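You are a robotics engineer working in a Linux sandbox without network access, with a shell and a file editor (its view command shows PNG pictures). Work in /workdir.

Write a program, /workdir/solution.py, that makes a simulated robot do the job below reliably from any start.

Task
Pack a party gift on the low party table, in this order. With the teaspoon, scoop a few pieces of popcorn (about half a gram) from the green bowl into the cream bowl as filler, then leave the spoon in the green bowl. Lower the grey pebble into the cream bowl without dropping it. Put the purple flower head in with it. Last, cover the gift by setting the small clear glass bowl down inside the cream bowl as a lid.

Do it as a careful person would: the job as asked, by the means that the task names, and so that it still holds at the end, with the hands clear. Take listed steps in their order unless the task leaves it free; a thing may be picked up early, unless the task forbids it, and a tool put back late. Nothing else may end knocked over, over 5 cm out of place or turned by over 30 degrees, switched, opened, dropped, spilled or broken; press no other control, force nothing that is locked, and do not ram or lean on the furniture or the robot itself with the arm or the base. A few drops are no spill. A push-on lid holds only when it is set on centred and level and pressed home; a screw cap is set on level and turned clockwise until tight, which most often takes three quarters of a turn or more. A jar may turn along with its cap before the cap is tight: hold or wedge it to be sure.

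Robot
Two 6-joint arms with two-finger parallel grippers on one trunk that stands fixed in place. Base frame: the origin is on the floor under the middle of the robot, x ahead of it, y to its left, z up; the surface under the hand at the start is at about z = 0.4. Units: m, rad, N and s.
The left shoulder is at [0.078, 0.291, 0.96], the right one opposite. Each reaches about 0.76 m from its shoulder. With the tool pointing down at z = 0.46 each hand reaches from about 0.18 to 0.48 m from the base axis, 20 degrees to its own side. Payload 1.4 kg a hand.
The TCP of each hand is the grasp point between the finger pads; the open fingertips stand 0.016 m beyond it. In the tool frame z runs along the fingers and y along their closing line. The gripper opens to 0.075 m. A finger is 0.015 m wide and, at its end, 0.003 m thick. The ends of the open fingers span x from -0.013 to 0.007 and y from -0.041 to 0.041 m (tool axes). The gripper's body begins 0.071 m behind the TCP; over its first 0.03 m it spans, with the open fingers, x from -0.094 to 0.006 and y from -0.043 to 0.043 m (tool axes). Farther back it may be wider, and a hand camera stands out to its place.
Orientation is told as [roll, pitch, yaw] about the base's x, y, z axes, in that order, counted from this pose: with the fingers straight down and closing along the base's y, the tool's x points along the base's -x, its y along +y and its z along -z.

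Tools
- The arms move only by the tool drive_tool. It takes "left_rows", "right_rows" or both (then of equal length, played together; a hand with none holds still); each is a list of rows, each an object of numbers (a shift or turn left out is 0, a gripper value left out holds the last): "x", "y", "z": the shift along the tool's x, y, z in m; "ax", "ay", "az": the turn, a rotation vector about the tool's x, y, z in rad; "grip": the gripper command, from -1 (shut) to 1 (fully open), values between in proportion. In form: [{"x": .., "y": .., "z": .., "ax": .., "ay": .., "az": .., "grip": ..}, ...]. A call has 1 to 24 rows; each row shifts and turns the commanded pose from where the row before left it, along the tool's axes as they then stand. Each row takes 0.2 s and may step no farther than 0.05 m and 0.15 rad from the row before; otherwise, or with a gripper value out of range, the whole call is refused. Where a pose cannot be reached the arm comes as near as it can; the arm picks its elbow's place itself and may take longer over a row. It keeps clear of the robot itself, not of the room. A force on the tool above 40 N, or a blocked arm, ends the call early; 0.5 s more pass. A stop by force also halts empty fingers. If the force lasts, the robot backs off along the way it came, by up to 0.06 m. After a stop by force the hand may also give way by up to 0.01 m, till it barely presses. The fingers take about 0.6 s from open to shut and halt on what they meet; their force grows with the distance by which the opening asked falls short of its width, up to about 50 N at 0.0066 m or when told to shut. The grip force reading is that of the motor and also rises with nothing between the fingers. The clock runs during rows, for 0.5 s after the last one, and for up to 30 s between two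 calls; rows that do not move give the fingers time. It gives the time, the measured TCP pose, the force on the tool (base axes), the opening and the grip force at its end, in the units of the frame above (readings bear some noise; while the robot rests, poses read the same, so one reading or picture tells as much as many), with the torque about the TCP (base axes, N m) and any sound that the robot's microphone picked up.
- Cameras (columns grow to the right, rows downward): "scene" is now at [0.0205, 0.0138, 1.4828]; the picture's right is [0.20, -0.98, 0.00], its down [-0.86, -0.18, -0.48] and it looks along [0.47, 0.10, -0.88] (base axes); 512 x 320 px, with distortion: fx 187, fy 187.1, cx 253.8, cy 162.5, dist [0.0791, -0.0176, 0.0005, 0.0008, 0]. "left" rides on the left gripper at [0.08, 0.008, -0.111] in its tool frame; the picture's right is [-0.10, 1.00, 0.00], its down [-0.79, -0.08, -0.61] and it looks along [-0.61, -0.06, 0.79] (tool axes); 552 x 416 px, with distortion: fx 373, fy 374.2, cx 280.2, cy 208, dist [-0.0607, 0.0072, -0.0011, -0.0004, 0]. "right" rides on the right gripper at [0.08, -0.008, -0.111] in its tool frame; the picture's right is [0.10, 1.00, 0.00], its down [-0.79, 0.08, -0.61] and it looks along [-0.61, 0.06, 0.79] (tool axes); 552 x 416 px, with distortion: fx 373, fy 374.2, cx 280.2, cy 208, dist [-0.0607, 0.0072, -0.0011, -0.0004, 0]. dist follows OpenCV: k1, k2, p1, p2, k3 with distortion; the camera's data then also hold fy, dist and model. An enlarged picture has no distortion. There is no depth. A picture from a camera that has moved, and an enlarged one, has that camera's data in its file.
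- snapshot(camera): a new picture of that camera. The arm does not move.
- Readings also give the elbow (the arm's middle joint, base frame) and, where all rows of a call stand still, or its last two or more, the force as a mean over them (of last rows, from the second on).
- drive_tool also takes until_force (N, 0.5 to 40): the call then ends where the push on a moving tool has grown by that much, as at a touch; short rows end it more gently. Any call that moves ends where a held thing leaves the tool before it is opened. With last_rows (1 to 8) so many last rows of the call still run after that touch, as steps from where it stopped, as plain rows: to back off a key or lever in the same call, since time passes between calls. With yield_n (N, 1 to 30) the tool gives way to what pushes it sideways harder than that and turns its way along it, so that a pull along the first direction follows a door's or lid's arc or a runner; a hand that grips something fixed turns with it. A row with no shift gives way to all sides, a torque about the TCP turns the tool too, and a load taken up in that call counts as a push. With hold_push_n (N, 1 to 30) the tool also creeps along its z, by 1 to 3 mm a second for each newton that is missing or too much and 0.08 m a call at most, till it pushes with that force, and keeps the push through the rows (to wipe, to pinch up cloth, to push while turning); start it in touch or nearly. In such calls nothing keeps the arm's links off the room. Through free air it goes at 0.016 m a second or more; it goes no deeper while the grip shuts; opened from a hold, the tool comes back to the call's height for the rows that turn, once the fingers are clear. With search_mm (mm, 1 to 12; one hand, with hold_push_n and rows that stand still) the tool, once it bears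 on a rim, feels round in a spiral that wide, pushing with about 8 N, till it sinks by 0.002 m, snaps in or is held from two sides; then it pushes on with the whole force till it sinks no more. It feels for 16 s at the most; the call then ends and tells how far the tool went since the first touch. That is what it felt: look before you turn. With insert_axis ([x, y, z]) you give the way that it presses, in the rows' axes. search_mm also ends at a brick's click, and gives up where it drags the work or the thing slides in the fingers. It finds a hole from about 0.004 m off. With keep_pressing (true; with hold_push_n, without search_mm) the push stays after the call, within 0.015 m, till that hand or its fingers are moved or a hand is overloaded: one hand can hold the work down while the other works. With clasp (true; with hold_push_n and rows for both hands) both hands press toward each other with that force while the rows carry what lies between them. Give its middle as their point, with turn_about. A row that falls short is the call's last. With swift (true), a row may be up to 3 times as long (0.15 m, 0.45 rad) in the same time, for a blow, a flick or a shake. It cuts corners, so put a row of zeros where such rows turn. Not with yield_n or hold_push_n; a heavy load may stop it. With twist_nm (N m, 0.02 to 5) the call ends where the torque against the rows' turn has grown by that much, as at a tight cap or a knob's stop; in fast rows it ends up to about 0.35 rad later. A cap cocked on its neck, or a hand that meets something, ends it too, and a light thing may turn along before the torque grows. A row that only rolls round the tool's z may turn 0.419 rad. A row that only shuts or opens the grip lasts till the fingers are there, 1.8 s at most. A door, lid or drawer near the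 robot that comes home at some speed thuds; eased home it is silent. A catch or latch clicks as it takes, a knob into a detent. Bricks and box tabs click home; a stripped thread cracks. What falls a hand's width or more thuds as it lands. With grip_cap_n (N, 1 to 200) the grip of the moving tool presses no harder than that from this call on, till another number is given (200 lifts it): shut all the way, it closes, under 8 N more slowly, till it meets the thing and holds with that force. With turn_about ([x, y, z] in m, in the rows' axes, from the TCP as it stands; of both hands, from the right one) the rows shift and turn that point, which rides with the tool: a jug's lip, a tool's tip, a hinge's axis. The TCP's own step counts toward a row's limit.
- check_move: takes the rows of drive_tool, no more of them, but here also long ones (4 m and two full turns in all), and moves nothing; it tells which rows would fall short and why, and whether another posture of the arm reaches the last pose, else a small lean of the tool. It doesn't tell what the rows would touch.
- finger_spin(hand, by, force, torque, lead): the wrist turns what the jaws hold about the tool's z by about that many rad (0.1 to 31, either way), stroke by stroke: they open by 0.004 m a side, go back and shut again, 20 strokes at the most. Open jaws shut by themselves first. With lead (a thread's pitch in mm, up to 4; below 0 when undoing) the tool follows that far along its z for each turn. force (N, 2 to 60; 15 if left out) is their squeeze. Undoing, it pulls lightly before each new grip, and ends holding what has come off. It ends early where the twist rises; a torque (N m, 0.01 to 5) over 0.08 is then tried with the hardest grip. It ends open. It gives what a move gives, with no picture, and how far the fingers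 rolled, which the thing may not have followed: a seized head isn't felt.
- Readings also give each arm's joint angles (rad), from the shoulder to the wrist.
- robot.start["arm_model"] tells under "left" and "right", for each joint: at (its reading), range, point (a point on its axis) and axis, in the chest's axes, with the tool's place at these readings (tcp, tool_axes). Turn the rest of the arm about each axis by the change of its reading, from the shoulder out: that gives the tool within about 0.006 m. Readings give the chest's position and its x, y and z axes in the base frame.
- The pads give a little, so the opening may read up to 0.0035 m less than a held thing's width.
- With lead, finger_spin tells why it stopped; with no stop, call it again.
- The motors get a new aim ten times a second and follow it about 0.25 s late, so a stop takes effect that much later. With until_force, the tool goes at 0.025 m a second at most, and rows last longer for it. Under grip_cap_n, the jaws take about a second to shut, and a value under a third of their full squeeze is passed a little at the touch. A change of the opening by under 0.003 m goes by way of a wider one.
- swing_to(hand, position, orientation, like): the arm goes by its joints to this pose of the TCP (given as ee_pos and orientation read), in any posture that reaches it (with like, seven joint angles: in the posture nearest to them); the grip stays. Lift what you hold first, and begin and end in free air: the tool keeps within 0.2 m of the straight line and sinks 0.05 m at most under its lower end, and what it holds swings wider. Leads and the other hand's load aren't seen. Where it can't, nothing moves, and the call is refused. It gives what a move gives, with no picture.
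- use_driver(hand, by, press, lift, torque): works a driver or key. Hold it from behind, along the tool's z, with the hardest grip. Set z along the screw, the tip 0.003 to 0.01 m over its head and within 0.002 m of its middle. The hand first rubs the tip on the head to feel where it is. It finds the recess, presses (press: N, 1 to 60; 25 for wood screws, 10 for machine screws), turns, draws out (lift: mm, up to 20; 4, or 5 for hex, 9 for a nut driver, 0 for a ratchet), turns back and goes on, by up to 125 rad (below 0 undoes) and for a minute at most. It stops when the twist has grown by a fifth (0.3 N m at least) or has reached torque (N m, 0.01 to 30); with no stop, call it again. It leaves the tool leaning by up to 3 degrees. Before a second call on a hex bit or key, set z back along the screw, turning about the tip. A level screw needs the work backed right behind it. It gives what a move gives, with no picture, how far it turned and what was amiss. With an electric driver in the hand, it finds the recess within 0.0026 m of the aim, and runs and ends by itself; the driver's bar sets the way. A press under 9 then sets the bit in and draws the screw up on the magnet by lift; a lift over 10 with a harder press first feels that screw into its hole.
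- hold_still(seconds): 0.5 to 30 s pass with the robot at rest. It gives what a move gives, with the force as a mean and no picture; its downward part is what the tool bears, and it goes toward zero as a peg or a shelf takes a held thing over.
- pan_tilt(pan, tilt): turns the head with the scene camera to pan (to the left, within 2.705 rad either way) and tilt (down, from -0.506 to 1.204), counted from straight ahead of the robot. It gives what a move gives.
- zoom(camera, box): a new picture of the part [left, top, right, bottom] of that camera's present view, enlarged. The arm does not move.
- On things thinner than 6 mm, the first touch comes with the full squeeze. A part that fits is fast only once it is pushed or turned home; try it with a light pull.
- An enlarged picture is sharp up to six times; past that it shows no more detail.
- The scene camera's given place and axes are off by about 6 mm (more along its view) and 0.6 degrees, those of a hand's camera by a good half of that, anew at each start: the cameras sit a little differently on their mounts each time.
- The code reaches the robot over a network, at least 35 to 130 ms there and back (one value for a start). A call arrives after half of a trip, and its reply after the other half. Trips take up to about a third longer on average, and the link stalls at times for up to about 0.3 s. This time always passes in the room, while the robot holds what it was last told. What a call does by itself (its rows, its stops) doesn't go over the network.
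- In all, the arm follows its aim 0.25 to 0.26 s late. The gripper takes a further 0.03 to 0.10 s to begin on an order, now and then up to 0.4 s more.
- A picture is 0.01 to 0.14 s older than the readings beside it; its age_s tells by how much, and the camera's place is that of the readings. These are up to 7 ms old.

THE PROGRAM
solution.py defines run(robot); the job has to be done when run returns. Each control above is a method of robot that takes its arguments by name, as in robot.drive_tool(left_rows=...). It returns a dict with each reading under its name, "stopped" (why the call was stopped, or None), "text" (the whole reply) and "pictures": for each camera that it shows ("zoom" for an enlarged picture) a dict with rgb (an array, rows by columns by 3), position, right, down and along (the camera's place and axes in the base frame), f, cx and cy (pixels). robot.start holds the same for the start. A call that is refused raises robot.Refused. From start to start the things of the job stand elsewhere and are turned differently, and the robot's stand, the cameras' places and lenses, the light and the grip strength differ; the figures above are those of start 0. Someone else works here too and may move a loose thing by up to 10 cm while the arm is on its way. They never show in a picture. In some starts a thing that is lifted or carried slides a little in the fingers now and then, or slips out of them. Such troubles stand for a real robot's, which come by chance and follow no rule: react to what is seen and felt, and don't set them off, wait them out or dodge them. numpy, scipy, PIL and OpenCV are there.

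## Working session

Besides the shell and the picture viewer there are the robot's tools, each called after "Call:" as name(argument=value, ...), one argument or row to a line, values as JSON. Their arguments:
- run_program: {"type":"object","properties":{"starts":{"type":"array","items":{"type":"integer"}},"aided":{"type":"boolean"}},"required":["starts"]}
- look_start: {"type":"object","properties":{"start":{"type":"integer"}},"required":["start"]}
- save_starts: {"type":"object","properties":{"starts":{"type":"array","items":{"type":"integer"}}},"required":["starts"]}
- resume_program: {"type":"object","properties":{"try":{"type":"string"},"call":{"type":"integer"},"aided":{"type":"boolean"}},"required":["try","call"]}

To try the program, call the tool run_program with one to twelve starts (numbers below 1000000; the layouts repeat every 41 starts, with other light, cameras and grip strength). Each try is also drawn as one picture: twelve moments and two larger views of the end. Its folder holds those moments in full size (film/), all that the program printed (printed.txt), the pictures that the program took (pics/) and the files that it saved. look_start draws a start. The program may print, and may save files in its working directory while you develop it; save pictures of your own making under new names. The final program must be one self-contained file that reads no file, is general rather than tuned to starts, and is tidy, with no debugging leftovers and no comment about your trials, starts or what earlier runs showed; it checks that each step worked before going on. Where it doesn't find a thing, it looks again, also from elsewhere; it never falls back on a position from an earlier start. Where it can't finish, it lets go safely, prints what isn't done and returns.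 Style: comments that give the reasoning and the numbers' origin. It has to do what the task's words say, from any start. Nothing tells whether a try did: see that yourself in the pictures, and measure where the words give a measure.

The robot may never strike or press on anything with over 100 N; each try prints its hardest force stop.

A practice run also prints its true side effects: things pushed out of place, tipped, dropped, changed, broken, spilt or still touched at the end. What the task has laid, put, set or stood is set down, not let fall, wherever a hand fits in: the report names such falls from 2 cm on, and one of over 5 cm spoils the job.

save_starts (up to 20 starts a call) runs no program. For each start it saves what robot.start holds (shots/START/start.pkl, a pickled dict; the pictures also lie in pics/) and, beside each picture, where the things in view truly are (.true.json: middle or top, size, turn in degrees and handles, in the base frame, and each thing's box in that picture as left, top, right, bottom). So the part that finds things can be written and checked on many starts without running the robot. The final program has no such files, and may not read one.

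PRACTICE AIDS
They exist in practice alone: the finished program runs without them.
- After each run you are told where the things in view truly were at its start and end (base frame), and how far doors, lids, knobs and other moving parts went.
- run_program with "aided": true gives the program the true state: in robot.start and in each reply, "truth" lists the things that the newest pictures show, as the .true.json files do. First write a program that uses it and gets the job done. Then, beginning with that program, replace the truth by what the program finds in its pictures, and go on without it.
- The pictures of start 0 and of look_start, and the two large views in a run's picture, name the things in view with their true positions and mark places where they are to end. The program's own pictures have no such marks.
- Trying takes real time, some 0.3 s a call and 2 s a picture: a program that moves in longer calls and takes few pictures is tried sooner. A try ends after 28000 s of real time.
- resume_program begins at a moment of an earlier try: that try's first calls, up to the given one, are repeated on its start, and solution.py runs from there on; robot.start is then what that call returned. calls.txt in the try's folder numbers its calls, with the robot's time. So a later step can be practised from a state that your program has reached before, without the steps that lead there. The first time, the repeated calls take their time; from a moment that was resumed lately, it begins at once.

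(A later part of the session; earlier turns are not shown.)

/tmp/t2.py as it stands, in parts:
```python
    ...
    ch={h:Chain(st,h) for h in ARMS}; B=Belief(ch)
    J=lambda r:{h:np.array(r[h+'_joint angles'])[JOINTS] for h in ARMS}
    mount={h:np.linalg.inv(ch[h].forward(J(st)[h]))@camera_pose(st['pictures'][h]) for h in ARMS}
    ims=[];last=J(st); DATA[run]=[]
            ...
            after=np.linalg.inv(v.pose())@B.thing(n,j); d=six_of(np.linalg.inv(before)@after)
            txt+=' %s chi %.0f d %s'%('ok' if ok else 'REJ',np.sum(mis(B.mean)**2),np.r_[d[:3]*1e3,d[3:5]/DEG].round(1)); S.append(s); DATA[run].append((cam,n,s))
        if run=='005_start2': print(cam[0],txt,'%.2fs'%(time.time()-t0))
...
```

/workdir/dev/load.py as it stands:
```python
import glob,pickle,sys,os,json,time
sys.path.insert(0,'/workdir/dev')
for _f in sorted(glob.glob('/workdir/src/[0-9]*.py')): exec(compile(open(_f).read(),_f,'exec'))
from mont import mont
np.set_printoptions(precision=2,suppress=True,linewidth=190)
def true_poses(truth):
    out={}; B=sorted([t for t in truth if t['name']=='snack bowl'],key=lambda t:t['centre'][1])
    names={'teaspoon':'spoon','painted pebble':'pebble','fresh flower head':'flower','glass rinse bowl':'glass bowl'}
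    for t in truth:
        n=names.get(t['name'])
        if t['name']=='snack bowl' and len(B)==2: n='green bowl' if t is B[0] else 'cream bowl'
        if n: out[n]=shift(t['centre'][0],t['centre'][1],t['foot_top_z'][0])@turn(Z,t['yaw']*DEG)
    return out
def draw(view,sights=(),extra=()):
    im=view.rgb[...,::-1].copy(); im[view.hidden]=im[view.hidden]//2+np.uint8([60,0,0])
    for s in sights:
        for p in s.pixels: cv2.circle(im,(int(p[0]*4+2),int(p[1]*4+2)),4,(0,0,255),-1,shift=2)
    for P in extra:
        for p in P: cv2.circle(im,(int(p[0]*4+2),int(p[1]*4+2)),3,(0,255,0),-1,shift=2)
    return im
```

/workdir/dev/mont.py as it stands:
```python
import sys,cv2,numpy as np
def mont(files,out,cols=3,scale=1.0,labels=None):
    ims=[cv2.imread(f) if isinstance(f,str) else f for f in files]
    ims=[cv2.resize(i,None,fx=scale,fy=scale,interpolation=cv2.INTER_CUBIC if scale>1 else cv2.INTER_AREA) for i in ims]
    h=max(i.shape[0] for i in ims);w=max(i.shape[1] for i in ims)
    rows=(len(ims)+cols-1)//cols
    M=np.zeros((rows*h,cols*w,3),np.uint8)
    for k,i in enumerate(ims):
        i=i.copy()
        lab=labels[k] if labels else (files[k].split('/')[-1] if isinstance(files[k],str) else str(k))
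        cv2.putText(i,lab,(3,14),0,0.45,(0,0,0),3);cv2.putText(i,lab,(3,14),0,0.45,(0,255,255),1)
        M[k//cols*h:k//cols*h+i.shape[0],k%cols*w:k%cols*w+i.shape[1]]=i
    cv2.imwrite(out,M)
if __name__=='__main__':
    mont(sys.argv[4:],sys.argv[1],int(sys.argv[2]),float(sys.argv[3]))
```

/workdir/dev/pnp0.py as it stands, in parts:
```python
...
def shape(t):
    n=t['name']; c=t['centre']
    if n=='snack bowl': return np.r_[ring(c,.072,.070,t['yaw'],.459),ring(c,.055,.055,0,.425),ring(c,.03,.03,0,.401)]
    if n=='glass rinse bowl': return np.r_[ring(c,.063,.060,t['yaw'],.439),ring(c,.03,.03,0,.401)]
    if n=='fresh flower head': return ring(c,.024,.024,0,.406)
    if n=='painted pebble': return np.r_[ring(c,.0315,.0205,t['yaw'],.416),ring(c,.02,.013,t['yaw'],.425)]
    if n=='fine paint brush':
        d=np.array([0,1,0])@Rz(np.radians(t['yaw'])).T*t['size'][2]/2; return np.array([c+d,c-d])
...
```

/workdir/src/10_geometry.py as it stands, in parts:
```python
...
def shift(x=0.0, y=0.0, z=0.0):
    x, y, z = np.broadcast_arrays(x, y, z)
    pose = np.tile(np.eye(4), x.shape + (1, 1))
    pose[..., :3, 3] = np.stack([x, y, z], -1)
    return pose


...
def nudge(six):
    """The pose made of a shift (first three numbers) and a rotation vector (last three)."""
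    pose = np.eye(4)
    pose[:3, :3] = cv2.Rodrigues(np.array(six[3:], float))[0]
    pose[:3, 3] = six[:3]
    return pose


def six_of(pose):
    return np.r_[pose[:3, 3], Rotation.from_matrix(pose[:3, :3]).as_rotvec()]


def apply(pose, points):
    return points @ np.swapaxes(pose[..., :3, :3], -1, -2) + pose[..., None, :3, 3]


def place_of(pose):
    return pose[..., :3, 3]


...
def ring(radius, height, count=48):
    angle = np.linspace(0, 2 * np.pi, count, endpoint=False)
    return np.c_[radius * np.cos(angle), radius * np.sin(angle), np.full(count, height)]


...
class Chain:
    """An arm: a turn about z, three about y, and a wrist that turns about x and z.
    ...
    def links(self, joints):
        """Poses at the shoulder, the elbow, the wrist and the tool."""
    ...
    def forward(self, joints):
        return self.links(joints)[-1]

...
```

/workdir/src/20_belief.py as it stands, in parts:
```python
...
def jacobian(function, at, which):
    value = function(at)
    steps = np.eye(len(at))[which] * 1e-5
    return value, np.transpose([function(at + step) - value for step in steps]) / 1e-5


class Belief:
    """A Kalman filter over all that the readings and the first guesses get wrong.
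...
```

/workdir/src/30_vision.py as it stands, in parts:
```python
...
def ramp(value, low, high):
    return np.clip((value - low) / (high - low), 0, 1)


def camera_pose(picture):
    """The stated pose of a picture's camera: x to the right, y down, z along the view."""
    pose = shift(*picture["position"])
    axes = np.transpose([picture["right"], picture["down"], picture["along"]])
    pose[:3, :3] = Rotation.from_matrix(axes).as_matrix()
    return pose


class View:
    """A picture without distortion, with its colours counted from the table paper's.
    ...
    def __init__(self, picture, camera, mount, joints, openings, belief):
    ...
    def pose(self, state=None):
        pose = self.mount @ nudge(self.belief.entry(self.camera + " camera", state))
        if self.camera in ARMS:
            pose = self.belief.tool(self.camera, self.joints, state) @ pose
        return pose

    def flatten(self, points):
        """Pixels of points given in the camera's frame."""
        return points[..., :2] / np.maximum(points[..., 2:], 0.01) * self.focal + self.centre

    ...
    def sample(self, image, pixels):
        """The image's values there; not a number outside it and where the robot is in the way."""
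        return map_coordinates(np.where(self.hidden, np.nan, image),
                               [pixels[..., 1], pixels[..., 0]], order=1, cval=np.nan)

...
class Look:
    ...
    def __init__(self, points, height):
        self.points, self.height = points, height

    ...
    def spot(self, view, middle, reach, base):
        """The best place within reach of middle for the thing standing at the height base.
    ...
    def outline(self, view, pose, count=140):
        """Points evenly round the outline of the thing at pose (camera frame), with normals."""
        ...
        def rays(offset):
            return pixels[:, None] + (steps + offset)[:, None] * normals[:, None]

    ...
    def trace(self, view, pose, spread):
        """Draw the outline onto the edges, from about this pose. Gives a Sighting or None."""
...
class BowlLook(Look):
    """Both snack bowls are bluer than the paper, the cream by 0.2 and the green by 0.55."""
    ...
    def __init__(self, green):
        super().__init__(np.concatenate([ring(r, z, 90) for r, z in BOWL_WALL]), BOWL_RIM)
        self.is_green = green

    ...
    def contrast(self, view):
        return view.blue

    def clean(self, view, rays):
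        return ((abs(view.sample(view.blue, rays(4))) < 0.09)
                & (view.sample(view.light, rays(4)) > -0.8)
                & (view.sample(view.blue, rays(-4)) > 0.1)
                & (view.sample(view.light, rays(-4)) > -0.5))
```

View /tmp/m.png

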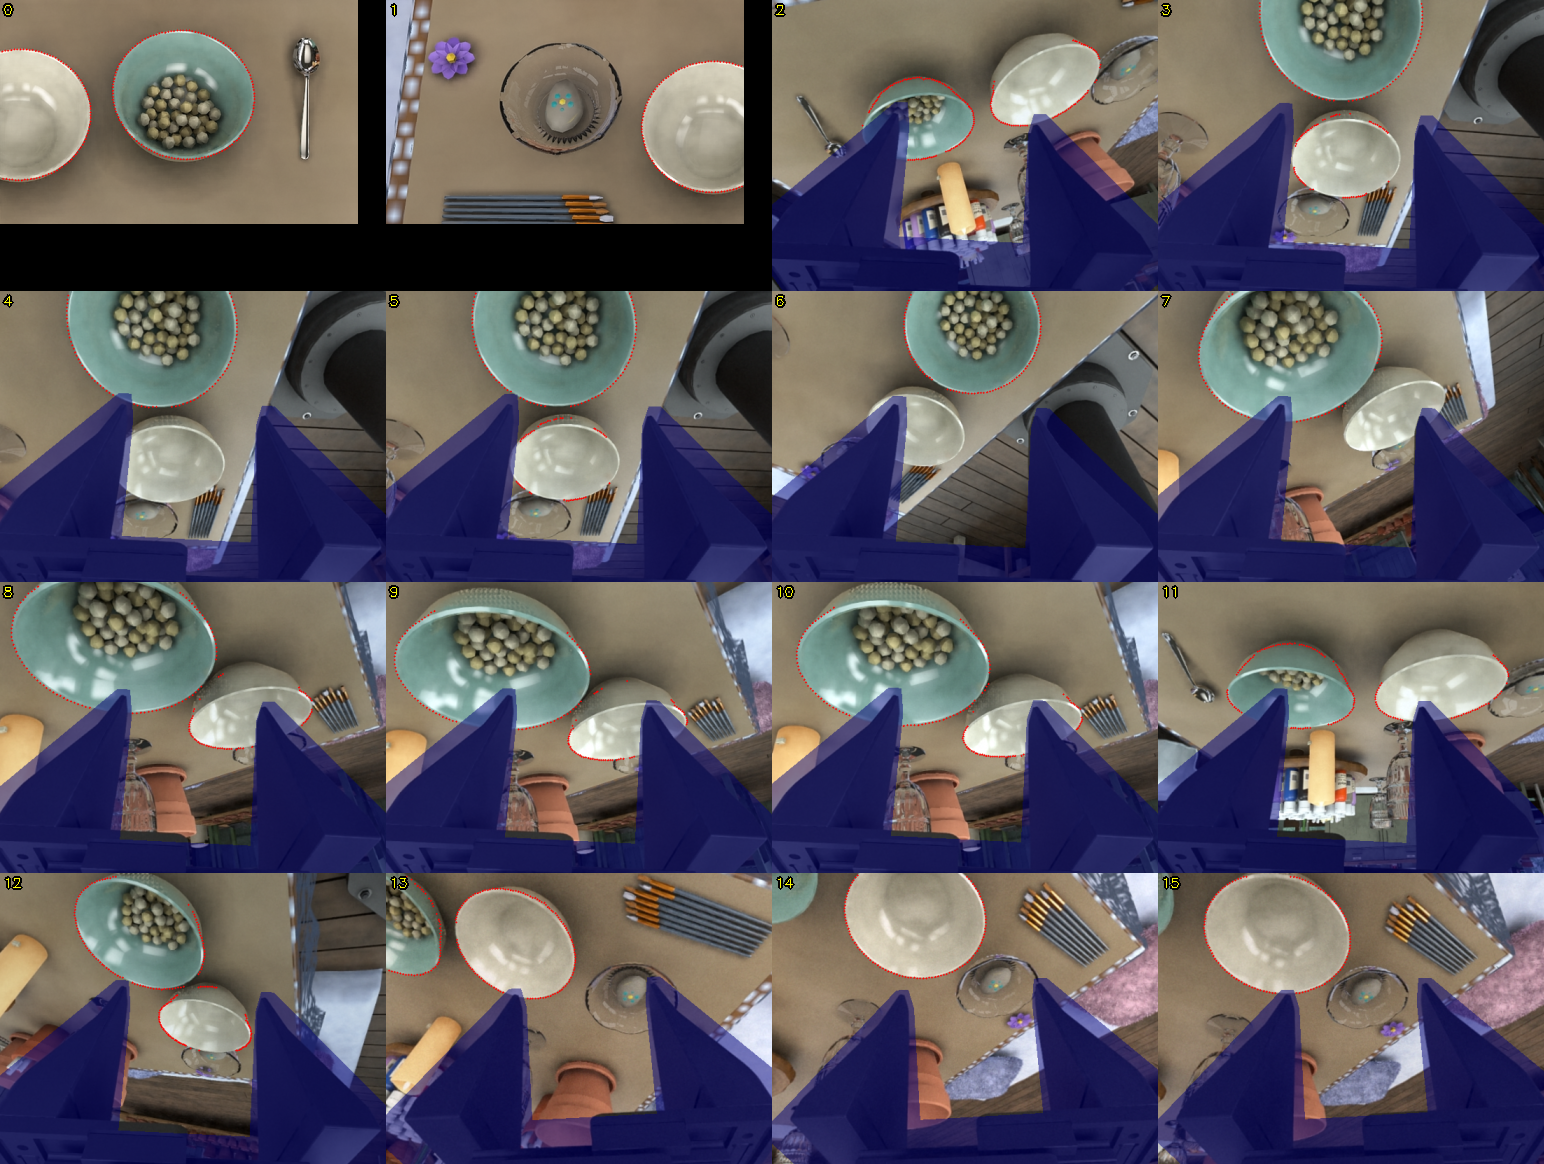

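```bash
cd /workdir && python3 - <<'E'
s=open('src/30_vision.py').read()
s=s.replace('''        super().__init__(np.concatenate([ring(r, z, 90) for r, z in BOWL_WALL]), BOWL_RIM)
''','''        # The cream bowl's outside mirrors the paper, so only its rim makes an edge.
        wall = BOWL_WALL if green else BOWL_WALL[-2:]
        super().__init__(np.concatenate([ring(r, z, 90) for r, z in wall]), BOWL_RIM)
''')
s=s.replace('''        return view.blue

''','''        return view.blue if self.is_green else (view.blue + view.light / 2) / 2

''')
open('src/30_vision.py','w').write(s)
E
python3 /tmp/t2.py | awk 'NR%3==0 || /^005/'; cat > /tmp/t3.py <<'E'
exec(open('/workdir/dev/load.py').read())
from scipy.optimize import least_squares
SG=pickle.load(open('/tmp/sight.pkl','rb'))
for run,D in SG.items():
    st,log=pickle.load(open(f'runs/{run}/log.pkl','rb')); TP=true_poses(st['truth']); ch={h:Chain(st,h) for h in ARMS}
    for h in ARMS:
        views=[]
        for d in D:
            if d[0]!=h: continue
            if views and np.allclose(views[-1][0][6][h],d[6][h]): views[-1].append(d)
            else: views.append([d])
        def torque(q):   # gravity torque of a plausible mass model
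            def U(q):
                s,e,w,t=ch[h].links(q); return 9.8*(1.3*(s[2,3]+e[2,3])/2+1.0*(e[2,3]+w[2,3])/2+.7*(w@shift(.02,0,-.06))[2,3]+.7*(t@shift(-.044,0,-.1))[2,3])
            return -jacobian(lambda q:np.array([U(q)]),q,range(6))[1][0]
        TQ=np.array([torque(v[0][6][h]) for v in views]); Q=np.array([v[0][6][h] for v in views])
        dQ=np.sign(np.diff(Q,axis=0,prepend=Q[:1]))
        def res1(dq,cam,v):
            out=[]
            for c,n,P,N,U,noise,j,mount,f,cen in v:
                C=ch[h].forward(j[h]+dq)@mount@nudge(cam); p=apply(np.linalg.inv(C)@TP[n],P); out.append(np.sum((p[:,:2]/p[:,2:]*f+cen-U)*N,1)/noise)
            return np.concatenate(out)
        # linearise per view
        z=np.zeros(12)
        for it in range(3):
            L=[jacobian(lambda z:res1(z[:6],z[6:],v),z,range(12)) for v in views]
            H=sum(J.T@J for r,J in L)+np.diag(np.r_[[2*DEG]*6,[3*MM]*3,[.35*DEG]*3]**-2); z=z-np.linalg.solve(H,sum(J.T@r for r,J in L)+z/np.r_[[2*DEG]*6,[3*MM]*3,[.35*DEG]*3]**2)
        L=[jacobian(lambda z:res1(z[:6],z[6:],v),z,range(12)) for v in views]
        def evid(feat,sig,give):
            k=feat.shape[2] if feat is not None else 0
            pr=np.r_[[2*DEG]*6,[3*MM]*3,[.35*DEG]*3,sig]; H=np.diag(pr**-2); g=np.r_[z,np.zeros(k)]/pr**2; c=np.sum(z**2/pr[:12]**2)+2*np.log(pr).sum()
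            for i,(r,J) in enumerate(L):
                S=np.eye(len(r))+(J[:,:6]*give**2)@J[:,:6].T; Si=np.linalg.inv(S); A=np.c_[J,J[:,:6]@feat[i]] if k else J
                H+=A.T@Si@A; g+=A.T@Si@r; c+=r@Si@r+np.linalg.slogdet(S)[1]
            d=-np.linalg.solve(H,g); return c+g@d+np.linalg.slogdet(H)[1],d
        dg=lambda F:np.array([np.diag(f) for f in F])
        print(run,h,len(views),'dq',z[:6]/DEG,'cam',z[6:9]*1e3,z[9:]/DEG)
        print('   give',[(g,round(evid(None,[],np.full(6,g*DEG))[0])) for g in(.03,.06,.12,.25,.5)])
        for nm,F,sg in(('flex',dg(TQ-TQ.mean(0)),.3*DEG),('sign tq',dg(np.tanh(TQ/.1)),.3*DEG),('dir',dg(dQ),.2*DEG),('scale',dg(Q-Q.mean(0)),.5*DEG)):
            e=[evid(F,[sg]*6,np.full(6,g*DEG)) for g in(.03,.06,.12,.25)]; b=min(e,key=lambda t:t[0]); print('   ',nm,[round(x[0]) for x in e],b[1][12:]/DEG)
E
python3 /tmp/t3.py
```

```text
005_start0 [array([-5.83,  3.16,  0.04]), array([-6.67,  3.27, -0.08])] [-0.71  0.76 -0.1   0.94 -0.17  4.83] [-0.28  0.72 -0.59  0.89  0.    0.98]
s  | g 0.44 sh 0.58 0.99 ok chi 1 d [-0.2  0.1  0.5 -0.   0. ] | c 0.92 sh 1.00 1.00 ok chi 1 d [-0.2  0.2  0.5  0.1  0.1] 0.16s
r  | g 0.56 sh 0.80 0.91 ok chi 15 d [-3.  10.2 15.3  2.2 -2.5] | c 0.78 sh 0.92 0.62 ok chi 4 d [ 5.3 -0.4 -2.8 -0.5 -0.1] 0.20s
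r  | g 0.53 sh 0.55 0.96 ok chi 2 d [-0.9 -0.1 -0.  -0.   0.1] | c 0.75 sh 1.00 0.56 ok chi 9 d [-0.5 -0.  -0.1  0.1  0.1] 0.20s
r  | g 0.56 sh 0.60 0.92 ok chi 3 d [ 2.6 -1.5  0.3 -0.1 -0.2] | c 0.56 sh 0.84 0.40 ok chi 11 d [-0.   0.   0.1  0.1  0. ] 0.20s
r  | g 0.46 sh 0.69 0.87 ok chi 5 d [ 1.8  1.3 -0.6  0.2  0.1] | c 0.60 sh 0.89 0.39 0.16s
r  | g 0.36 sh 0.69 0.91 ok chi 7 d [ 1.7  1.3 -0.6  0.1  0. ] | c 0.62 sh 0.83 0.53 ok chi 3 d [-0.9 -0.1  0.2 -0.   0.1] 0.17s
r  | g 0.36 sh 0.60 0.92 ok chi 6 d [-0.1  0.9  0.   0.   0.1] | c 0.61 sh 0.83 0.53 ok chi 3 d [ 0.  -0.1 -0.1 -0.1  0. ] 0.23s
r  | g 0.53 sh 0.86 0.83 ok chi 17 d [-0.1  1.4  1.2  0.1 -0.2] | c 0.68 sh 0.88 0.54 ok chi 6 d [0.7 0.2 0.4 0.1 0.1] 0.18s
r  | g 0.38 sh 0.81 0.79 ok chi 8 d [ 0.4 -0.8 -1.1 -0.   0.1] | c 0.62 sh 0.85 0.51 ok chi 3 d [-0.8 -0.1  0.  -0.  -0. ] 0.20s
l  | g 0.16 | c 0.72 sh 0.72 0.99 ok chi 1 d [ 0.1 -0.4 -0.2 -0.   0. ] 0.16s
l  | g 0.10 | c 0.75 sh 0.78 0.99 ok chi 3 d [ 0.5  3.3 -0.3  0.2  0. ] 0.16s
l  | g 0.32 | c 0.52 sh 0.79 0.56 ok chi 2 d [-0.4  0.5  0.4  0.2 -0.1] 0.16s
l  | g 0.27 | c 0.74 sh 0.80 0.90 ok chi 3 d [ 1.2 -1.4  1.6 -0.2 -0.2] 0.15s
l  | g 0.24 | c 0.78 sh 0.86 0.95 ok chi 2 d [ 0.1 -1.7  0.8 -0.1 -0.1] 0.14s
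l  | g 0.29 | c 0.69 sh 0.86 0.51 ok chi 3 d [ 0.5 -0.   0.5  0.1 -0.1] 0.14s
l  | g 0.16 | c 0.71 sh 0.79 1.00 ok chi 1 d [ 1.1 -0.2  0.5 -0.1 -0.1] 0.15s
005_start2 [array([-16.42,   5.84,  -0.21]), array([-17.82,   5.48,   0.18])] [-0.63  0.49  0.24  3.47 -0.37 -1.23] [-0.34 -0.4   1.52  1.92 -0.92 -1.73]
005_start5 [array([1.92, 4.86, 0.26]), array([-0.97,  5.37, -0.25])] [-0.54 -0.33  0.88 -0.56  0.41  0.66] [ 1.07 -0.49  1.04 -3.15  0.44 -2.44]
005_start0 left 22 dq [-0.73  0.82 -0.78  0.95 -0.16  4.47] cam [-1.29  1.06 -1.8 ] [ 0.36 -0.01 -0.13]
   give [(0.03, 1231), (0.06, 1100), (0.12, 1088), (0.25, 1116), (0.5, 1165)]
    flex [1207, 1100, 1093, 1121] [-0.   -0.03  0.04  0.36 -0.11  0.  ]
    sign tq [1195, 1086, 1080, 1114] [-0.    0.03 -0.02  0.28 -0.14 -0.  ]
    dir [1100, 1068, 1084, 1120] [-0.17 -0.05 -0.02 -0.05 -0.11 -0.27]
    scale [1191, 1088, 1085, 1118] [-0.49 -0.26 -0.33 -0.48  0.21 -0.24]
005_start0 right 22 dq [-2.33 -0.34  0.59  0.23 -1.05  0.29] cam [ 5.31 -6.78 12.12] [-0.7  -0.74 -0.76]
   give [(0.03, 21088), (0.06, 17962), (0.12, 15512), (0.25, 13876), (0.5, 12710)]
    flex [19871, 17311, 15136, 13598] [-0.   -0.81  0.61 -0.92  0.86 -0.  ]
    sign tq [19811, 17225, 15201, 13732] [-0.   -0.11 -0.17 -0.24  1.44 -0.02]
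    dir [20604, 17672, 15370, 13793] [-0.11 -0.31 -0.34 -0.11 -0.34 -0.4 ]
    scale [18577, 16491, 14916, 13640] [-0.04 -0.75  1.12  1.17 -2.69 -0.46]
005_start2 left 22 dq [  47.96 -320.77  211.33  -90.58  193.11 -104.47] cam [-199.36  104.8  -721.76] [-10.72 -40.26 111.96]
   give [(0.03, 4155169), (0.06, 3263859), (0.12, 2370763), (0.25, 1578784), (0.5, 1124731)]
    flex [4043113, 3212707, 2356864, 1577207] [-0.   -3.14  0.4  -0.74 -6.92  0.02]
    sign tq [4004279, 3229139, 2358054, 1566881] [ -0.    -2.99   2.77   3.31 -15.53   0.21]
    dir [3859690, 3086642, 2250294, 1522735] [14.93 -2.73 -3.06  0.17  3.03 -5.72]
    scale [3668822, 2714006, 1897334, 1315034] [ 74.48 -26.33  24.72   2.01   0.96 -49.39]
005_start2 right 22 dq [ -4.16 -22.98  18.44   4.11  -2.14 -26.83] cam [  64.74 -267.12   58.31] [-27.76  -9.79 -10.39]
   give [(0.03, 7344381), (0.06, 7119359), (0.12, 6917355), (0.25, 6720245), (0.5, 6563624)]
    flex [7251994, 7076113, 6905314, 6716758] [-0.   -3.32  1.87  3.42  8.99  0.04]
    sign tq [7218255, 7040019, 6877707, 6709003] [-0.   -2.08 -3.24 11.16 11.42  0.34]
    dir [7289675, 7085351, 6899241, 6714771] [ 3.24  0.15 -0.77  0.55 -2.59 -1.61]
    scale [7136203, 6991278, 6861540, 6709071] [ 16.02   3.06   2.16  -5.78 -22.45  -3.25]
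005_start5 left 21 dq [-299.13 -261.44  350.01  -75.91  -77.71 -483.29] cam [  331.84   338.26 -1050.82] [ 25.39   8.08 -88.09]
   give [(0.03, 2288099), (0.06, 1880650), (0.12, 1397451), (0.25, 970362), (0.5, 641603)]
    flex [2265421, 1875496, 1375826, 911442] [ -0.    22.56 -32.51  -7.62  -2.95   0.01]
    sign tq [2191808, 1829963, 1368139, 949113] [ -0.    -1.41 -14.54 -16.03 -10.94  -0.06]
    dir [2149346, 1770211, 1327790, 933260] [ 1.7  -8.67  6.55  6.06  8.85 -8.34]
    scale [2133068, 1803324, 1369836, 946253] [ 46.58 -25.12  31.42   7.43  14.5   -2.73]
005_start5 right 20 dq [ 24.98  40.92 -15.66 -15.58 -16.34  14.81] cam [ -388.66  -141.12 -1140.9 ] [-23.57  15.36  20.  ]
   give [(0.03, 8727762), (0.06, 8440860), (0.12, 7994926), (0.25, 7359835), (0.5, 6543882)]
    flex [8572491, 8302280, 7875985, 7235151] [ -0.    17.26 -33.91  47.52  -3.96  -0.03]
    sign tq [8619682, 8299093, 7804480, 7117050] [ -0.    -0.44 -14.57  66.27 -20.12  -0.4 ]
    dir [8513572, 8262616, 7872393, 7267427] [ 10.49   4.33 -18.86 -29.54  13.83   7.8 ]
    scale [8254225, 7933857, 7503587, 6947405] [  36.13   37.4   -27.91 -146.22   20.26  -33.65]
```

```bash
cd /workdir && sed -i 's/S.append(s); DATA\[run\].append((cam,n,s))/S.append(s); ok and DATA[run].append((cam,n,s))/' /tmp/t2.py && python3 /tmp/t2.py >/dev/null; python3 /tmp/t3.py; cat > /tmp/t4.py <<'E'
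exec(open('/workdir/dev/load.py').read())
ims=[]
for run,idx in(('005_start0',0),('005_start2',0),('005_start5',0)):
    st,log=pickle.load(open(f'runs/{run}/log.pkl','rb')); TP=true_poses(st['truth']); ch={h:Chain(st,h) for h in ARMS}; B=Belief(ch)
    J=lambda r:{h:np.array(r[h+'_joint angles'])[JOINTS] for h in ARMS}
    for n in('green bowl','cream bowl'): B.put(n,TP[n],ON_TABLE)
    l=[l for l in log if l[0]=='snap' and l[1]=='right'][idx]; h='right'
    v=View(l[3],h,np.linalg.inv(ch[h].forward(J(st)[h]))@camera_pose(st['pictures'][h]),J(l[4]),{h:.075 for h in ARMS},B)
    g=lambda a,lo,hi:cv2.cvtColor(np.uint8(255*ramp(a,lo,hi)),cv2.COLOR_GRAY2BGR)
    ims+=[x[:260,130:] for x in(v.rgb[...,::-1],g(v.blue,-.2,.4),g(v.green,-.15,.15),g(v.light,-1,.6))]
mont([i.copy() for i in ims],'/tmp/m.png',4,1)
E
python3 /tmp/t4.py
```

```text
005_start0 left 22 dq [-0.73  0.82 -0.78  0.95 -0.16  4.47] cam [-1.29  1.06 -1.8 ] [ 0.36 -0.01 -0.13]
   give [(0.03, 1231), (0.06, 1100), (0.12, 1088), (0.25, 1116), (0.5, 1165)]
    flex [1207, 1100, 1093, 1121] [-0.   -0.03  0.04  0.36 -0.11  0.  ]
    sign tq [1195, 1086, 1080, 1114] [-0.    0.03 -0.02  0.28 -0.14 -0.  ]
    dir [1100, 1068, 1084, 1120] [-0.17 -0.05 -0.02 -0.05 -0.11 -0.27]
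    scale [1191, 1088, 1085, 1118] [-0.49 -0.26 -0.33 -0.48  0.21 -0.24]
005_start0 right 22 dq [-2.26 -0.29  0.48  0.29 -0.98  0.4 ] cam [ 5.34 -7.11 11.73] [-0.75 -0.73 -0.75]
   give [(0.03, 17974), (0.06, 15489), (0.12, 13755), (0.25, 12574), (0.5, 11660)]
    flex [17106, 15058, 13497, 12374] [-0.   -0.69  0.46 -0.95  0.71 -0.  ]
    sign tq [17106, 15000, 13530, 12470] [-0.   -0.1  -0.3  -0.29  1.17 -0.02]
    dir [17691, 15316, 13662, 12518] [-0.05 -0.27 -0.4  -0.12 -0.22 -0.29]
    scale [15911, 14273, 13244, 12386] [ 0.26 -0.76  1.13  1.13 -2.12 -0.39]
005_start2 left 22 dq [  47.96 -320.77  211.33  -90.58  193.11 -104.47] cam [-199.36  104.8  -721.76] [-10.72 -40.26 111.96]
   give [(0.03, 4155169), (0.06, 3263859), (0.12, 2370763), (0.25, 1578784), (0.5, 1124731)]
    flex [4043113, 3212707, 2356864, 1577207] [-0.   -3.14  0.4  -0.74 -6.92  0.02]
    sign tq [4004279, 3229139, 2358054, 1566881] [ -0.    -2.99   2.77   3.31 -15.53   0.21]
    dir [3859690, 3086642, 2250294, 1522735] [14.93 -2.73 -3.06  0.17  3.03 -5.72]
    scale [3668822, 2714006, 1897334, 1315034] [ 74.48 -26.33  24.72   2.01   0.96 -49.39]
005_start2 right 22 dq [ -4.16 -22.98  18.44   4.11  -2.14 -26.83] cam [  64.74 -267.12   58.31] [-27.76  -9.79 -10.39]
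   give [(0.03, 7344381), (0.06, 7119359), (0.12, 6917355), (0.25, 6720245), (0.5, 6563624)]
    flex [7251994, 7076113, 6905314, 6716758] [-0.   -3.32  1.87  3.42  8.99  0.04]
    sign tq [7218255, 7040019, 6877707, 6709003] [-0.   -2.08 -3.24 11.16 11.42  0.34]
    dir [7289675, 7085351, 6899241, 6714771] [ 3.24  0.15 -0.77  0.55 -2.59 -1.61]
    scale [7136203, 6991278, 6861540, 6709071] [ 16.02   3.06   2.16  -5.78 -22.45  -3.25]
005_start5 left 19 dq [-302.28 -285.11  361.15  -80.68  -78.58 -454.4 ] cam [  341.03   335.6  -1183.09] [ 22.49   7.27 -76.6 ]
   give [(0.03, 2347340), (0.06, 1974268), (0.12, 1428216), (0.25, 930015), (0.5, 621831)]
    flex [2187842, 1875251, 1400429, 922557] [-0.   -2.47 -5.53  2.94 -1.05 -0.  ]
    sign tq [2283961, 1939749, 1421284, 928725] [-0.    0.53 -3.75 -3.96 -3.06 -0.06]
    dir [2139587, 1801772, 1297186, 844880] [ -1.11 -18.24  10.65   4.71   8.82 -18.34]
    scale [2209373, 1885057, 1373060, 882177] [ 11.73 -45.41  41.71 -15.08   2.83 -29.05]
005_start5 right 18 dq [ 27.72  27.44 -27.27  27.31  -4.39  19.46] cam [-172.   -514.44 -859.8 ] [-47.37   4.92  -2.97]
   give [(0.03, 6667593), (0.06, 6250953), (0.12, 5729924), (0.25, 5096920), (0.5, 4390404)]
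    flex [6480414, 6164174, 5684177, 5043297] [ -0.   -15.66  30.03  17.01   0.98  -0.02]
    sign tq [6428804, 6087235, 5624792, 5041545] [-0.    1.36 33.32 26.06  3.69 -0.12]
    dir [6591549, 6187957, 5673577, 5036714] [  6.7    8.72  -2.31 -16.63  16.87  -2.11]
    scale [6306506, 6044016, 5655535, 5071756] [ 21.62 -17.45 -26.39 -14.23 -13.98  15.19]
```

View /tmp/m.png

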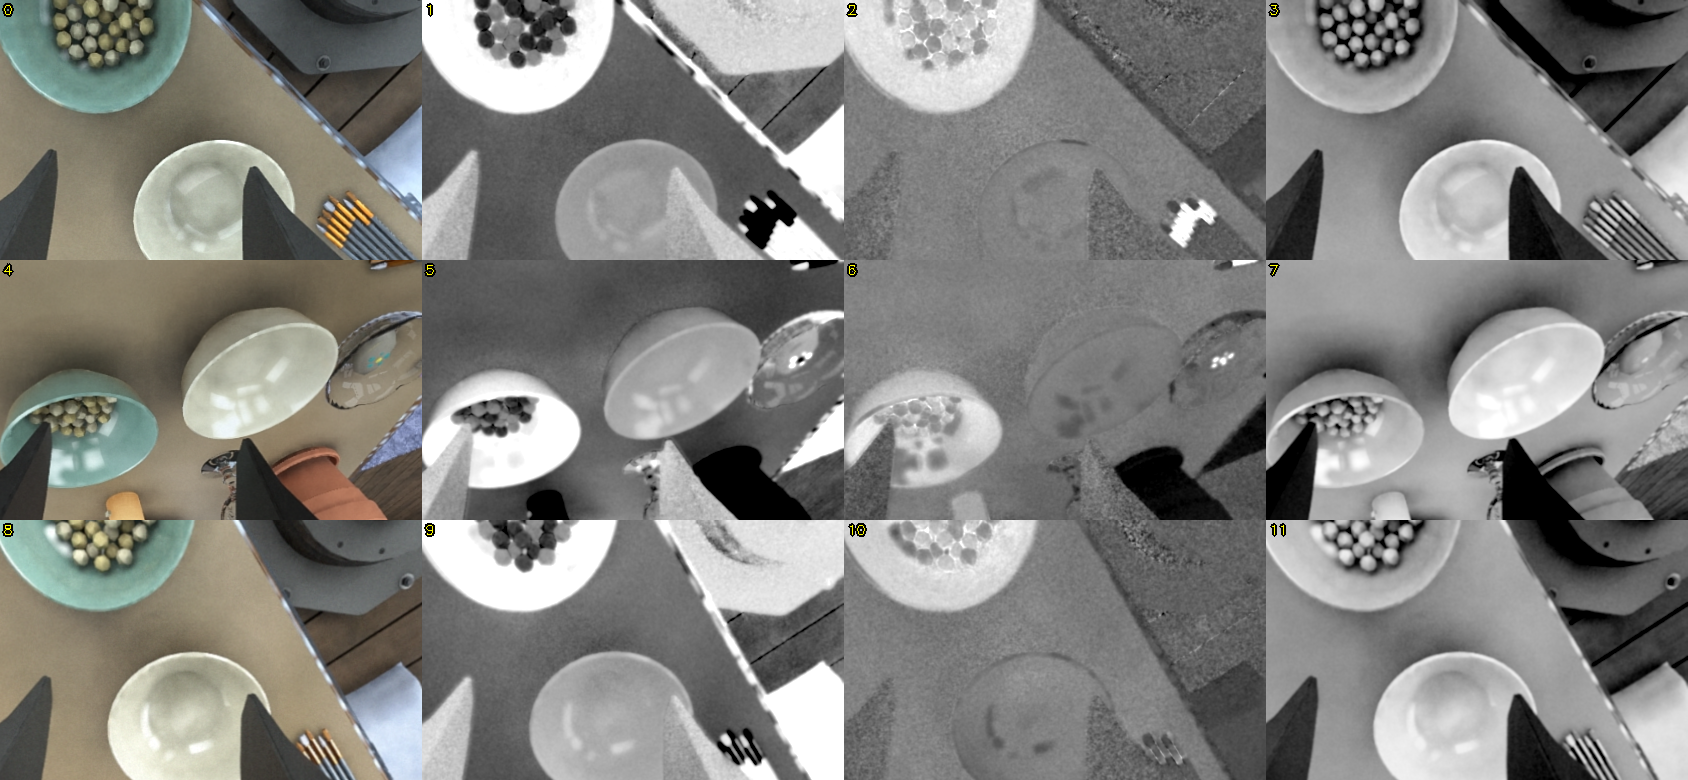

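```bash
cd /workdir && python3 - <<'E'
s=open('src/30_vision.py').read()
s=s.replace('''        # The cream bowl's outside mirrors the paper, so only its rim makes an edge.
        wall = BOWL_WALL if green else BOWL_WALL[-2:]
        super().__init__(np.concatenate([ring(r, z, 90) for r, z in wall]), BOWL_RIM)
''','''        super().__init__(np.concatenate([ring(r, z, 90) for r, z in BOWL_WALL]), BOWL_RIM)
''')
s=s.replace('''        return view.blue if self.is_green else (view.blue + view.light / 2) / 2
''','''        # The cream bowl's outside takes on the paper's hue, but is brighter than its shadow.
        return view.blue if self.is_green else (view.blue + view.light / 2) / 2
''')
s=s.replace('''        return ((abs(view.sample(view.blue, rays(4))) < 0.09)
                & (view.sample(view.light, rays(4)) > -0.8)
                & (view.sample(view.blue, rays(-4)) > 0.1)
                & (view.sample(view.light, rays(-4)) > -0.5))
''','''        outside, inside = rays(4), rays(-4)
        return ((abs(view.sample(view.blue, outside)) < 0.09)
                & (abs(view.sample(view.light, outside) + 0.4) < 0.6)
                & (view.sample(view.blue, inside) > (0.1 if self.is_green else 0))
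                & (view.sample(view.light, inside) > -0.5))
''')
open('src/30_vision.py','w').write(s)
E
sed -i "s/TP=true_poses(st\['truth'\]); ch/TP={k:shift(*place_of(v)) for k,v in true_poses(st['truth']).items()}; ch/" /tmp/t3.py; python3 /tmp/t2.py | awk 'NR%4==0 || /^005/';  python3 /tmp/t3.py
```

```text
005_start0 [array([-6.2 , -3.22,  0.23]), array([-1.47, -5.34, -0.24])] [-0.01  0.56 -0.77  0.91 -0.12  4.23] [-1.39  0.52 -0.24  0.87  0.07  1.48]
s  | g 0.08 | c 0.61 sh 0.64 1.00 ok chi 1 d [-0.1  0.1  0.3  0.1  0. ] 0.09s
r  | g 0.61 sh 0.56 1.00 ok chi 3 d [ 0.5  2.6 16.6  0.7  0.5] | c 0.61 sh 0.96 0.43 ok chi 24 d [2.2 0.9 2.8 1.1 1.1] 0.17s
r  | g 0.56 sh 0.61 1.00 ok chi 3 d [ 2.2 -1.1  0.4 -0.  -0.2] | c 0.50 sh 0.92 0.43 REJ chi 417 d [-0. -0.  0. -0.  0.] 0.17s
r  | g 0.47 sh 0.66 0.86 ok chi 7 d [ 1.8 -0.2  0.8 -0.1  0.2] | c 0.60 sh 0.86 0.32 0.15s
r  | g 0.39 sh 0.89 0.65 ok chi 9 d [-0.5  2.6  0.5  0.1  0.1] | c 0.51 sh 0.81 0.64 ok chi 36 d [-0.1 -0.2 -0.4 -0.  -0.2] 0.19s
r  | g 0.51 sh 0.86 0.83 ok chi 15 d [-0.7  0.9  0.8 -0.  -0.1] | c 0.66 sh 0.89 0.73 ok chi 40 d [-1.1 -0.2  0.7  0.2 -0.1] 0.18s
l  | g 0.31 sh 0.39 0.80 ok chi 10 d [23.8  0.2 25.7 -0.8 -3.2] | c 0.71 sh 0.94 0.98 ok chi 15 d [ 2.3 -5.3 -7.6 -0.3 -0.6] 0.18s
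l  | g 0.10 | c 0.76 sh 0.86 0.98 ok chi 4 d [ 0.  -2.5  0.9 -0.3  0.1] 0.23s
l  | g 0.34 sh 0.31 0.41 ok chi 8 d [ 3.3  1.5 -0.2  0.2 -0.2] | c 0.66 sh 0.81 0.86 REJ chi 595 d [ 0.  0.  0. -0. -0.] 0.21s
l  | g 0.25 | c 0.78 sh 0.91 0.99 ok chi 3 d [-0.7  0.2 -0.9 -0.   0.1] 0.17s
l  | g 0.28 | c 0.78 sh 0.91 1.00 ok chi 2 d [-2.3 -1.5 -0.4 -0.1  0.2] 0.28s
l  | g 0.17 | c 0.71 sh 0.80 1.00 ok chi 2 d [-0.1  0.4  0.2  0.   0. ] 0.21s
005_start2 [array([-16.51,  -1.02,  -0.1 ]), array([-16.69,  -1.99,   0.02])] [-0.14  0.72 -0.09  3.08 -0.66 -0.87] [-1.39 -0.92  2.08  2.1  -1.31 -2.09]
005_start5 [array([0.26, 5.  , 0.49]), array([-3.35,  5.41, -0.45])] [-0.54 -0.92  0.8   0.46  0.1   0.7 ] [ 1.49 -0.33  1.16 -3.34  0.77 -1.97]
005_start0 left 20 dq [-0.55  0.77 -0.41  0.47  0.    4.77] cam [-0.94  1.32 -1.98] [ 0.37  0.02 -0.14]
   give [(0.03, 887), (0.06, 705), (0.12, 660), (0.25, 651), (0.5, 668)]
    flex [834, 666, 629, 634] [-0.   -0.38  0.54  0.37  0.03  0.  ]
    sign tq [859, 686, 648, 648] [-0.   -0.   -0.    0.27  0.27  0.  ]
    dir [752, 672, 654, 653] [-0.17 -0.07 -0.08 -0.06 -0.14 -0.06]
    scale [856, 665, 628, 638] [-0.35 -0.86 -0.88 -0.81 -0.47 -0.63]
005_start0 right 21 dq [-1.9  -0.05  0.32  0.   -0.85  0.12] cam [ 5.38 -1.22  4.82] [ 0.03 -0.94 -0.92]
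   give [(0.03, 2053), (0.06, 1228), (0.12, 969), (0.25, 914), (0.5, 934)]
    flex [1595, 1081, 928, 906] [-0.    0.16 -0.27  0.14 -0.1  -0.  ]
    sign tq [1501, 1045, 920, 909] [-0.    0.01  0.02  0.33 -0.14 -0.  ]
    dir [1765, 1155, 960, 915] [-0.01  0.02  0.09  0.13  0.14  0.19]
    scale [1518, 1065, 926, 906] [-0.35  0.52  0.54  0.03  0.25  0.1 ]
005_start2 left 21 dq [-1.05 -0.18 -0.44  2.71 -0.45 -2.67] cam [-1.96 -5.39  4.9 ] [-0.2   0.5   0.56]
   give [(0.03, 1144), (0.06, 744), (0.12, 616), (0.25, 589), (0.5, 625)]
    flex [860, 649, 577, 576] [-0.    0.34 -0.49  0.12 -0.19 -0.  ]
    sign tq [814, 616, 567, 576] [-0.    0.05  0.05  0.31 -0.66 -0.  ]
    dir [817, 644, 587, 586] [-0.16 -0.11  0.03 -0.    0.11 -0.09]
    scale [728, 597, 568, 581] [-1.14 -0.02  0.35 -0.01  0.98  0.02]
005_start2 right 22 dq [-1.58 -0.64  0.8   1.77 -0.58 -2.11] cam [ 0.83 -7.39  9.39] [0.08 0.2  0.04]
   give [(0.03, 2752), (0.06, 2012), (0.12, 1600), (0.25, 1417), (0.5, 1381)]
    flex [2210, 1741, 1479, 1365] [-0.    0.45 -0.46  0.54 -0.08  0.  ]
    sign tq [2207, 1752, 1512, 1402] [-0.   -0.01  0.13  0.71 -0.22  0.01]
    dir [2479, 1910, 1569, 1415] [-0.03 -0.04 -0.17 -0.26  0.16  0.02]
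    scale [2218, 1763, 1514, 1396] [-0.29  0.43 -0.27 -1.14  0.29 -0.01]
005_start5 left 22 dq [-0.52 -0.64  1.61 -1.8  -0.43 -0.3 ] cam [ 4.92 -3.14  2.89] [-0.94  0.7   0.37]
   give [(0.03, 1255), (0.06, 953), (0.12, 828), (0.25, 748), (0.5, 730)]
    flex [1109, 868, 781, 733] [-0.   -0.18  0.37  0.78 -0.06  0.  ]
    sign tq [990, 790, 711, 691] [-0.   -0.01  0.6   0.61 -0.1   0.  ]
    dir [1138, 923, 809, 740] [-0.12 -0.04 -0.24 -0.39 -0.   -0.03]
    scale [1140, 835, 726, 699] [-0.27 -0.49 -1.54 -1.6   0.11 -0.5 ]
005_start5 right 17 dq [-0.44 -1.63  3.66 -4.88 -0.95 -2.67] cam [ 1.59 -1.    6.99] [ 1.01  0.19 -0.02]
   give [(0.03, 3415), (0.06, 1383), (0.12, 759), (0.25, 583), (0.5, 574)]
    flex [3010, 1240, 705, 562] [-0.   -0.39  0.36  0.02 -0.12 -0.  ]
    sign tq [3122, 1339, 759, 587] [-0.   -0.01  0.04  0.14 -0.03 -0.  ]
    dir [3012, 1263, 730, 583] [-0.13 -0.16 -0.12 -0.2   0.01  0.02]
    scale [2528, 1136, 699, 575] [ 0.21 -1.2  -0.29 -0.26  0.16 -0.08]
```

```bash
cd /workdir && python3 - <<'E'
s=open('src/30_vision.py').read()
s=s.replace('''        super().__init__(np.concatenate([ring(r, z, 90) for r, z in BOWL_WALL]), BOWL_RIM)
''','''        # The cream bowl's outside takes on the paper's hue, so only its rim is traced.
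        wall = BOWL_WALL if green else BOWL_WALL[-2:]
        super().__init__(np.concatenate([ring(r, z, 90) for r, z in wall]), BOWL_RIM)
''')
s=s.replace('''        # The cream bowl's outside takes on the paper's hue, but is brighter than its shadow.
''','')
s=s.replace('''        return ((abs(view.sample(view.blue, outside)) < 0.09)
''','''        return ((abs(view.sample(view.blue, outside) - 0.015) < 0.1)
''').replace('(0.1 if self.is_green else 0))','0.1)')
open('src/30_vision.py','w').write(s)
E
cat > /tmp/t5.py <<'E'
exec(open('/workdir/dev/load.py').read())
LOOKS={'green bowl':BowlLook(True),'cream bowl':BowlLook(False)}
LOOSE=np.array([20*MM]*3+[4*DEG]*3)
ims=[]
for run,idxs in(('005_start2',(0,8,12,18)),('005_start5',(8,12))):
    st,log=pickle.load(open(f'runs/{run}/log.pkl','rb')); TP=true_poses(st['truth']); ch={h:Chain(st,h) for h in ARMS}; B=Belief(ch)
    J=lambda r:{h:np.array(r[h+'_joint angles'])[JOINTS] for h in ARMS}
    for n in('green bowl','cream bowl'): B.put(n,TP[n],ON_TABLE)
    for idx in idxs:
        l=[l for l in log if l[0]=='snap' and l[1]=='right'][idx]; h='right'
        v=View(l[3],h,np.linalg.inv(ch[h].forward(J(st)[h]))@camera_pose(st['pictures'][h]),J(l[4]),{h:.075 for h in ARMS},B)
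        im=cv2.resize(v.rgb[...,::-1],None,fx=1.6,fy=1.6,interpolation=cv2.INTER_CUBIC)
        for n,L in LOOKS.items():
            T,sc=L.spot(v,place_of(TP[n]),.11,TABLE); s=L.trace(v,T,LOOSE)
            if s is None: continue
            C=np.linalg.inv(v.pose())@s.pose; P,N=L.outline(v,C); U=v.flatten(apply(C,P))
            for p in U: cv2.circle(im,tuple(np.int32((p+.5)*1.6*8-4)),6,(255,0,0),-1,shift=3)
            for p in s.pixels: cv2.circle(im,tuple(np.int32((p+.5)*1.6*8-4)),8,(0,0,255),-1,shift=3)
            print(n,s.share,six_of(np.linalg.inv(T)@s.pose)[3:]/DEG)
        ims.append(im[:430].copy())
mont(ims,'/tmp/m.png',2,1)
E
python3 /tmp/t5.py
```

```text
green bowl 0.8839285714285714 [ 2.43 -3.87 -0.38]
cream bowl 0.6821705426356589 [ 1.73 -2.08 -0.12]
green bowl 1.0 [ 1.07 -3.44 -0.23]
cream bowl 0.35555555555555557 [-3.59  8.07 -0.36]
green bowl 0.9787234042553191 [ 0.52 -1.98 -0.18]
cream bowl 0.6347826086956522 [ 0.53 -2.33 -0.04]
green bowl 0.4576271186440678 [ 2.69  0.09 -0.26]
green bowl 0.8271604938271605 [ 0.18  1.8  -0.52]
cream bowl 0.9166666666666666 [-0.39  1.76 -0.68]
green bowl 1.0 [-4.93  2.74  0.16]
cream bowl 1.0 [-2.04  5.49  0.02]
```

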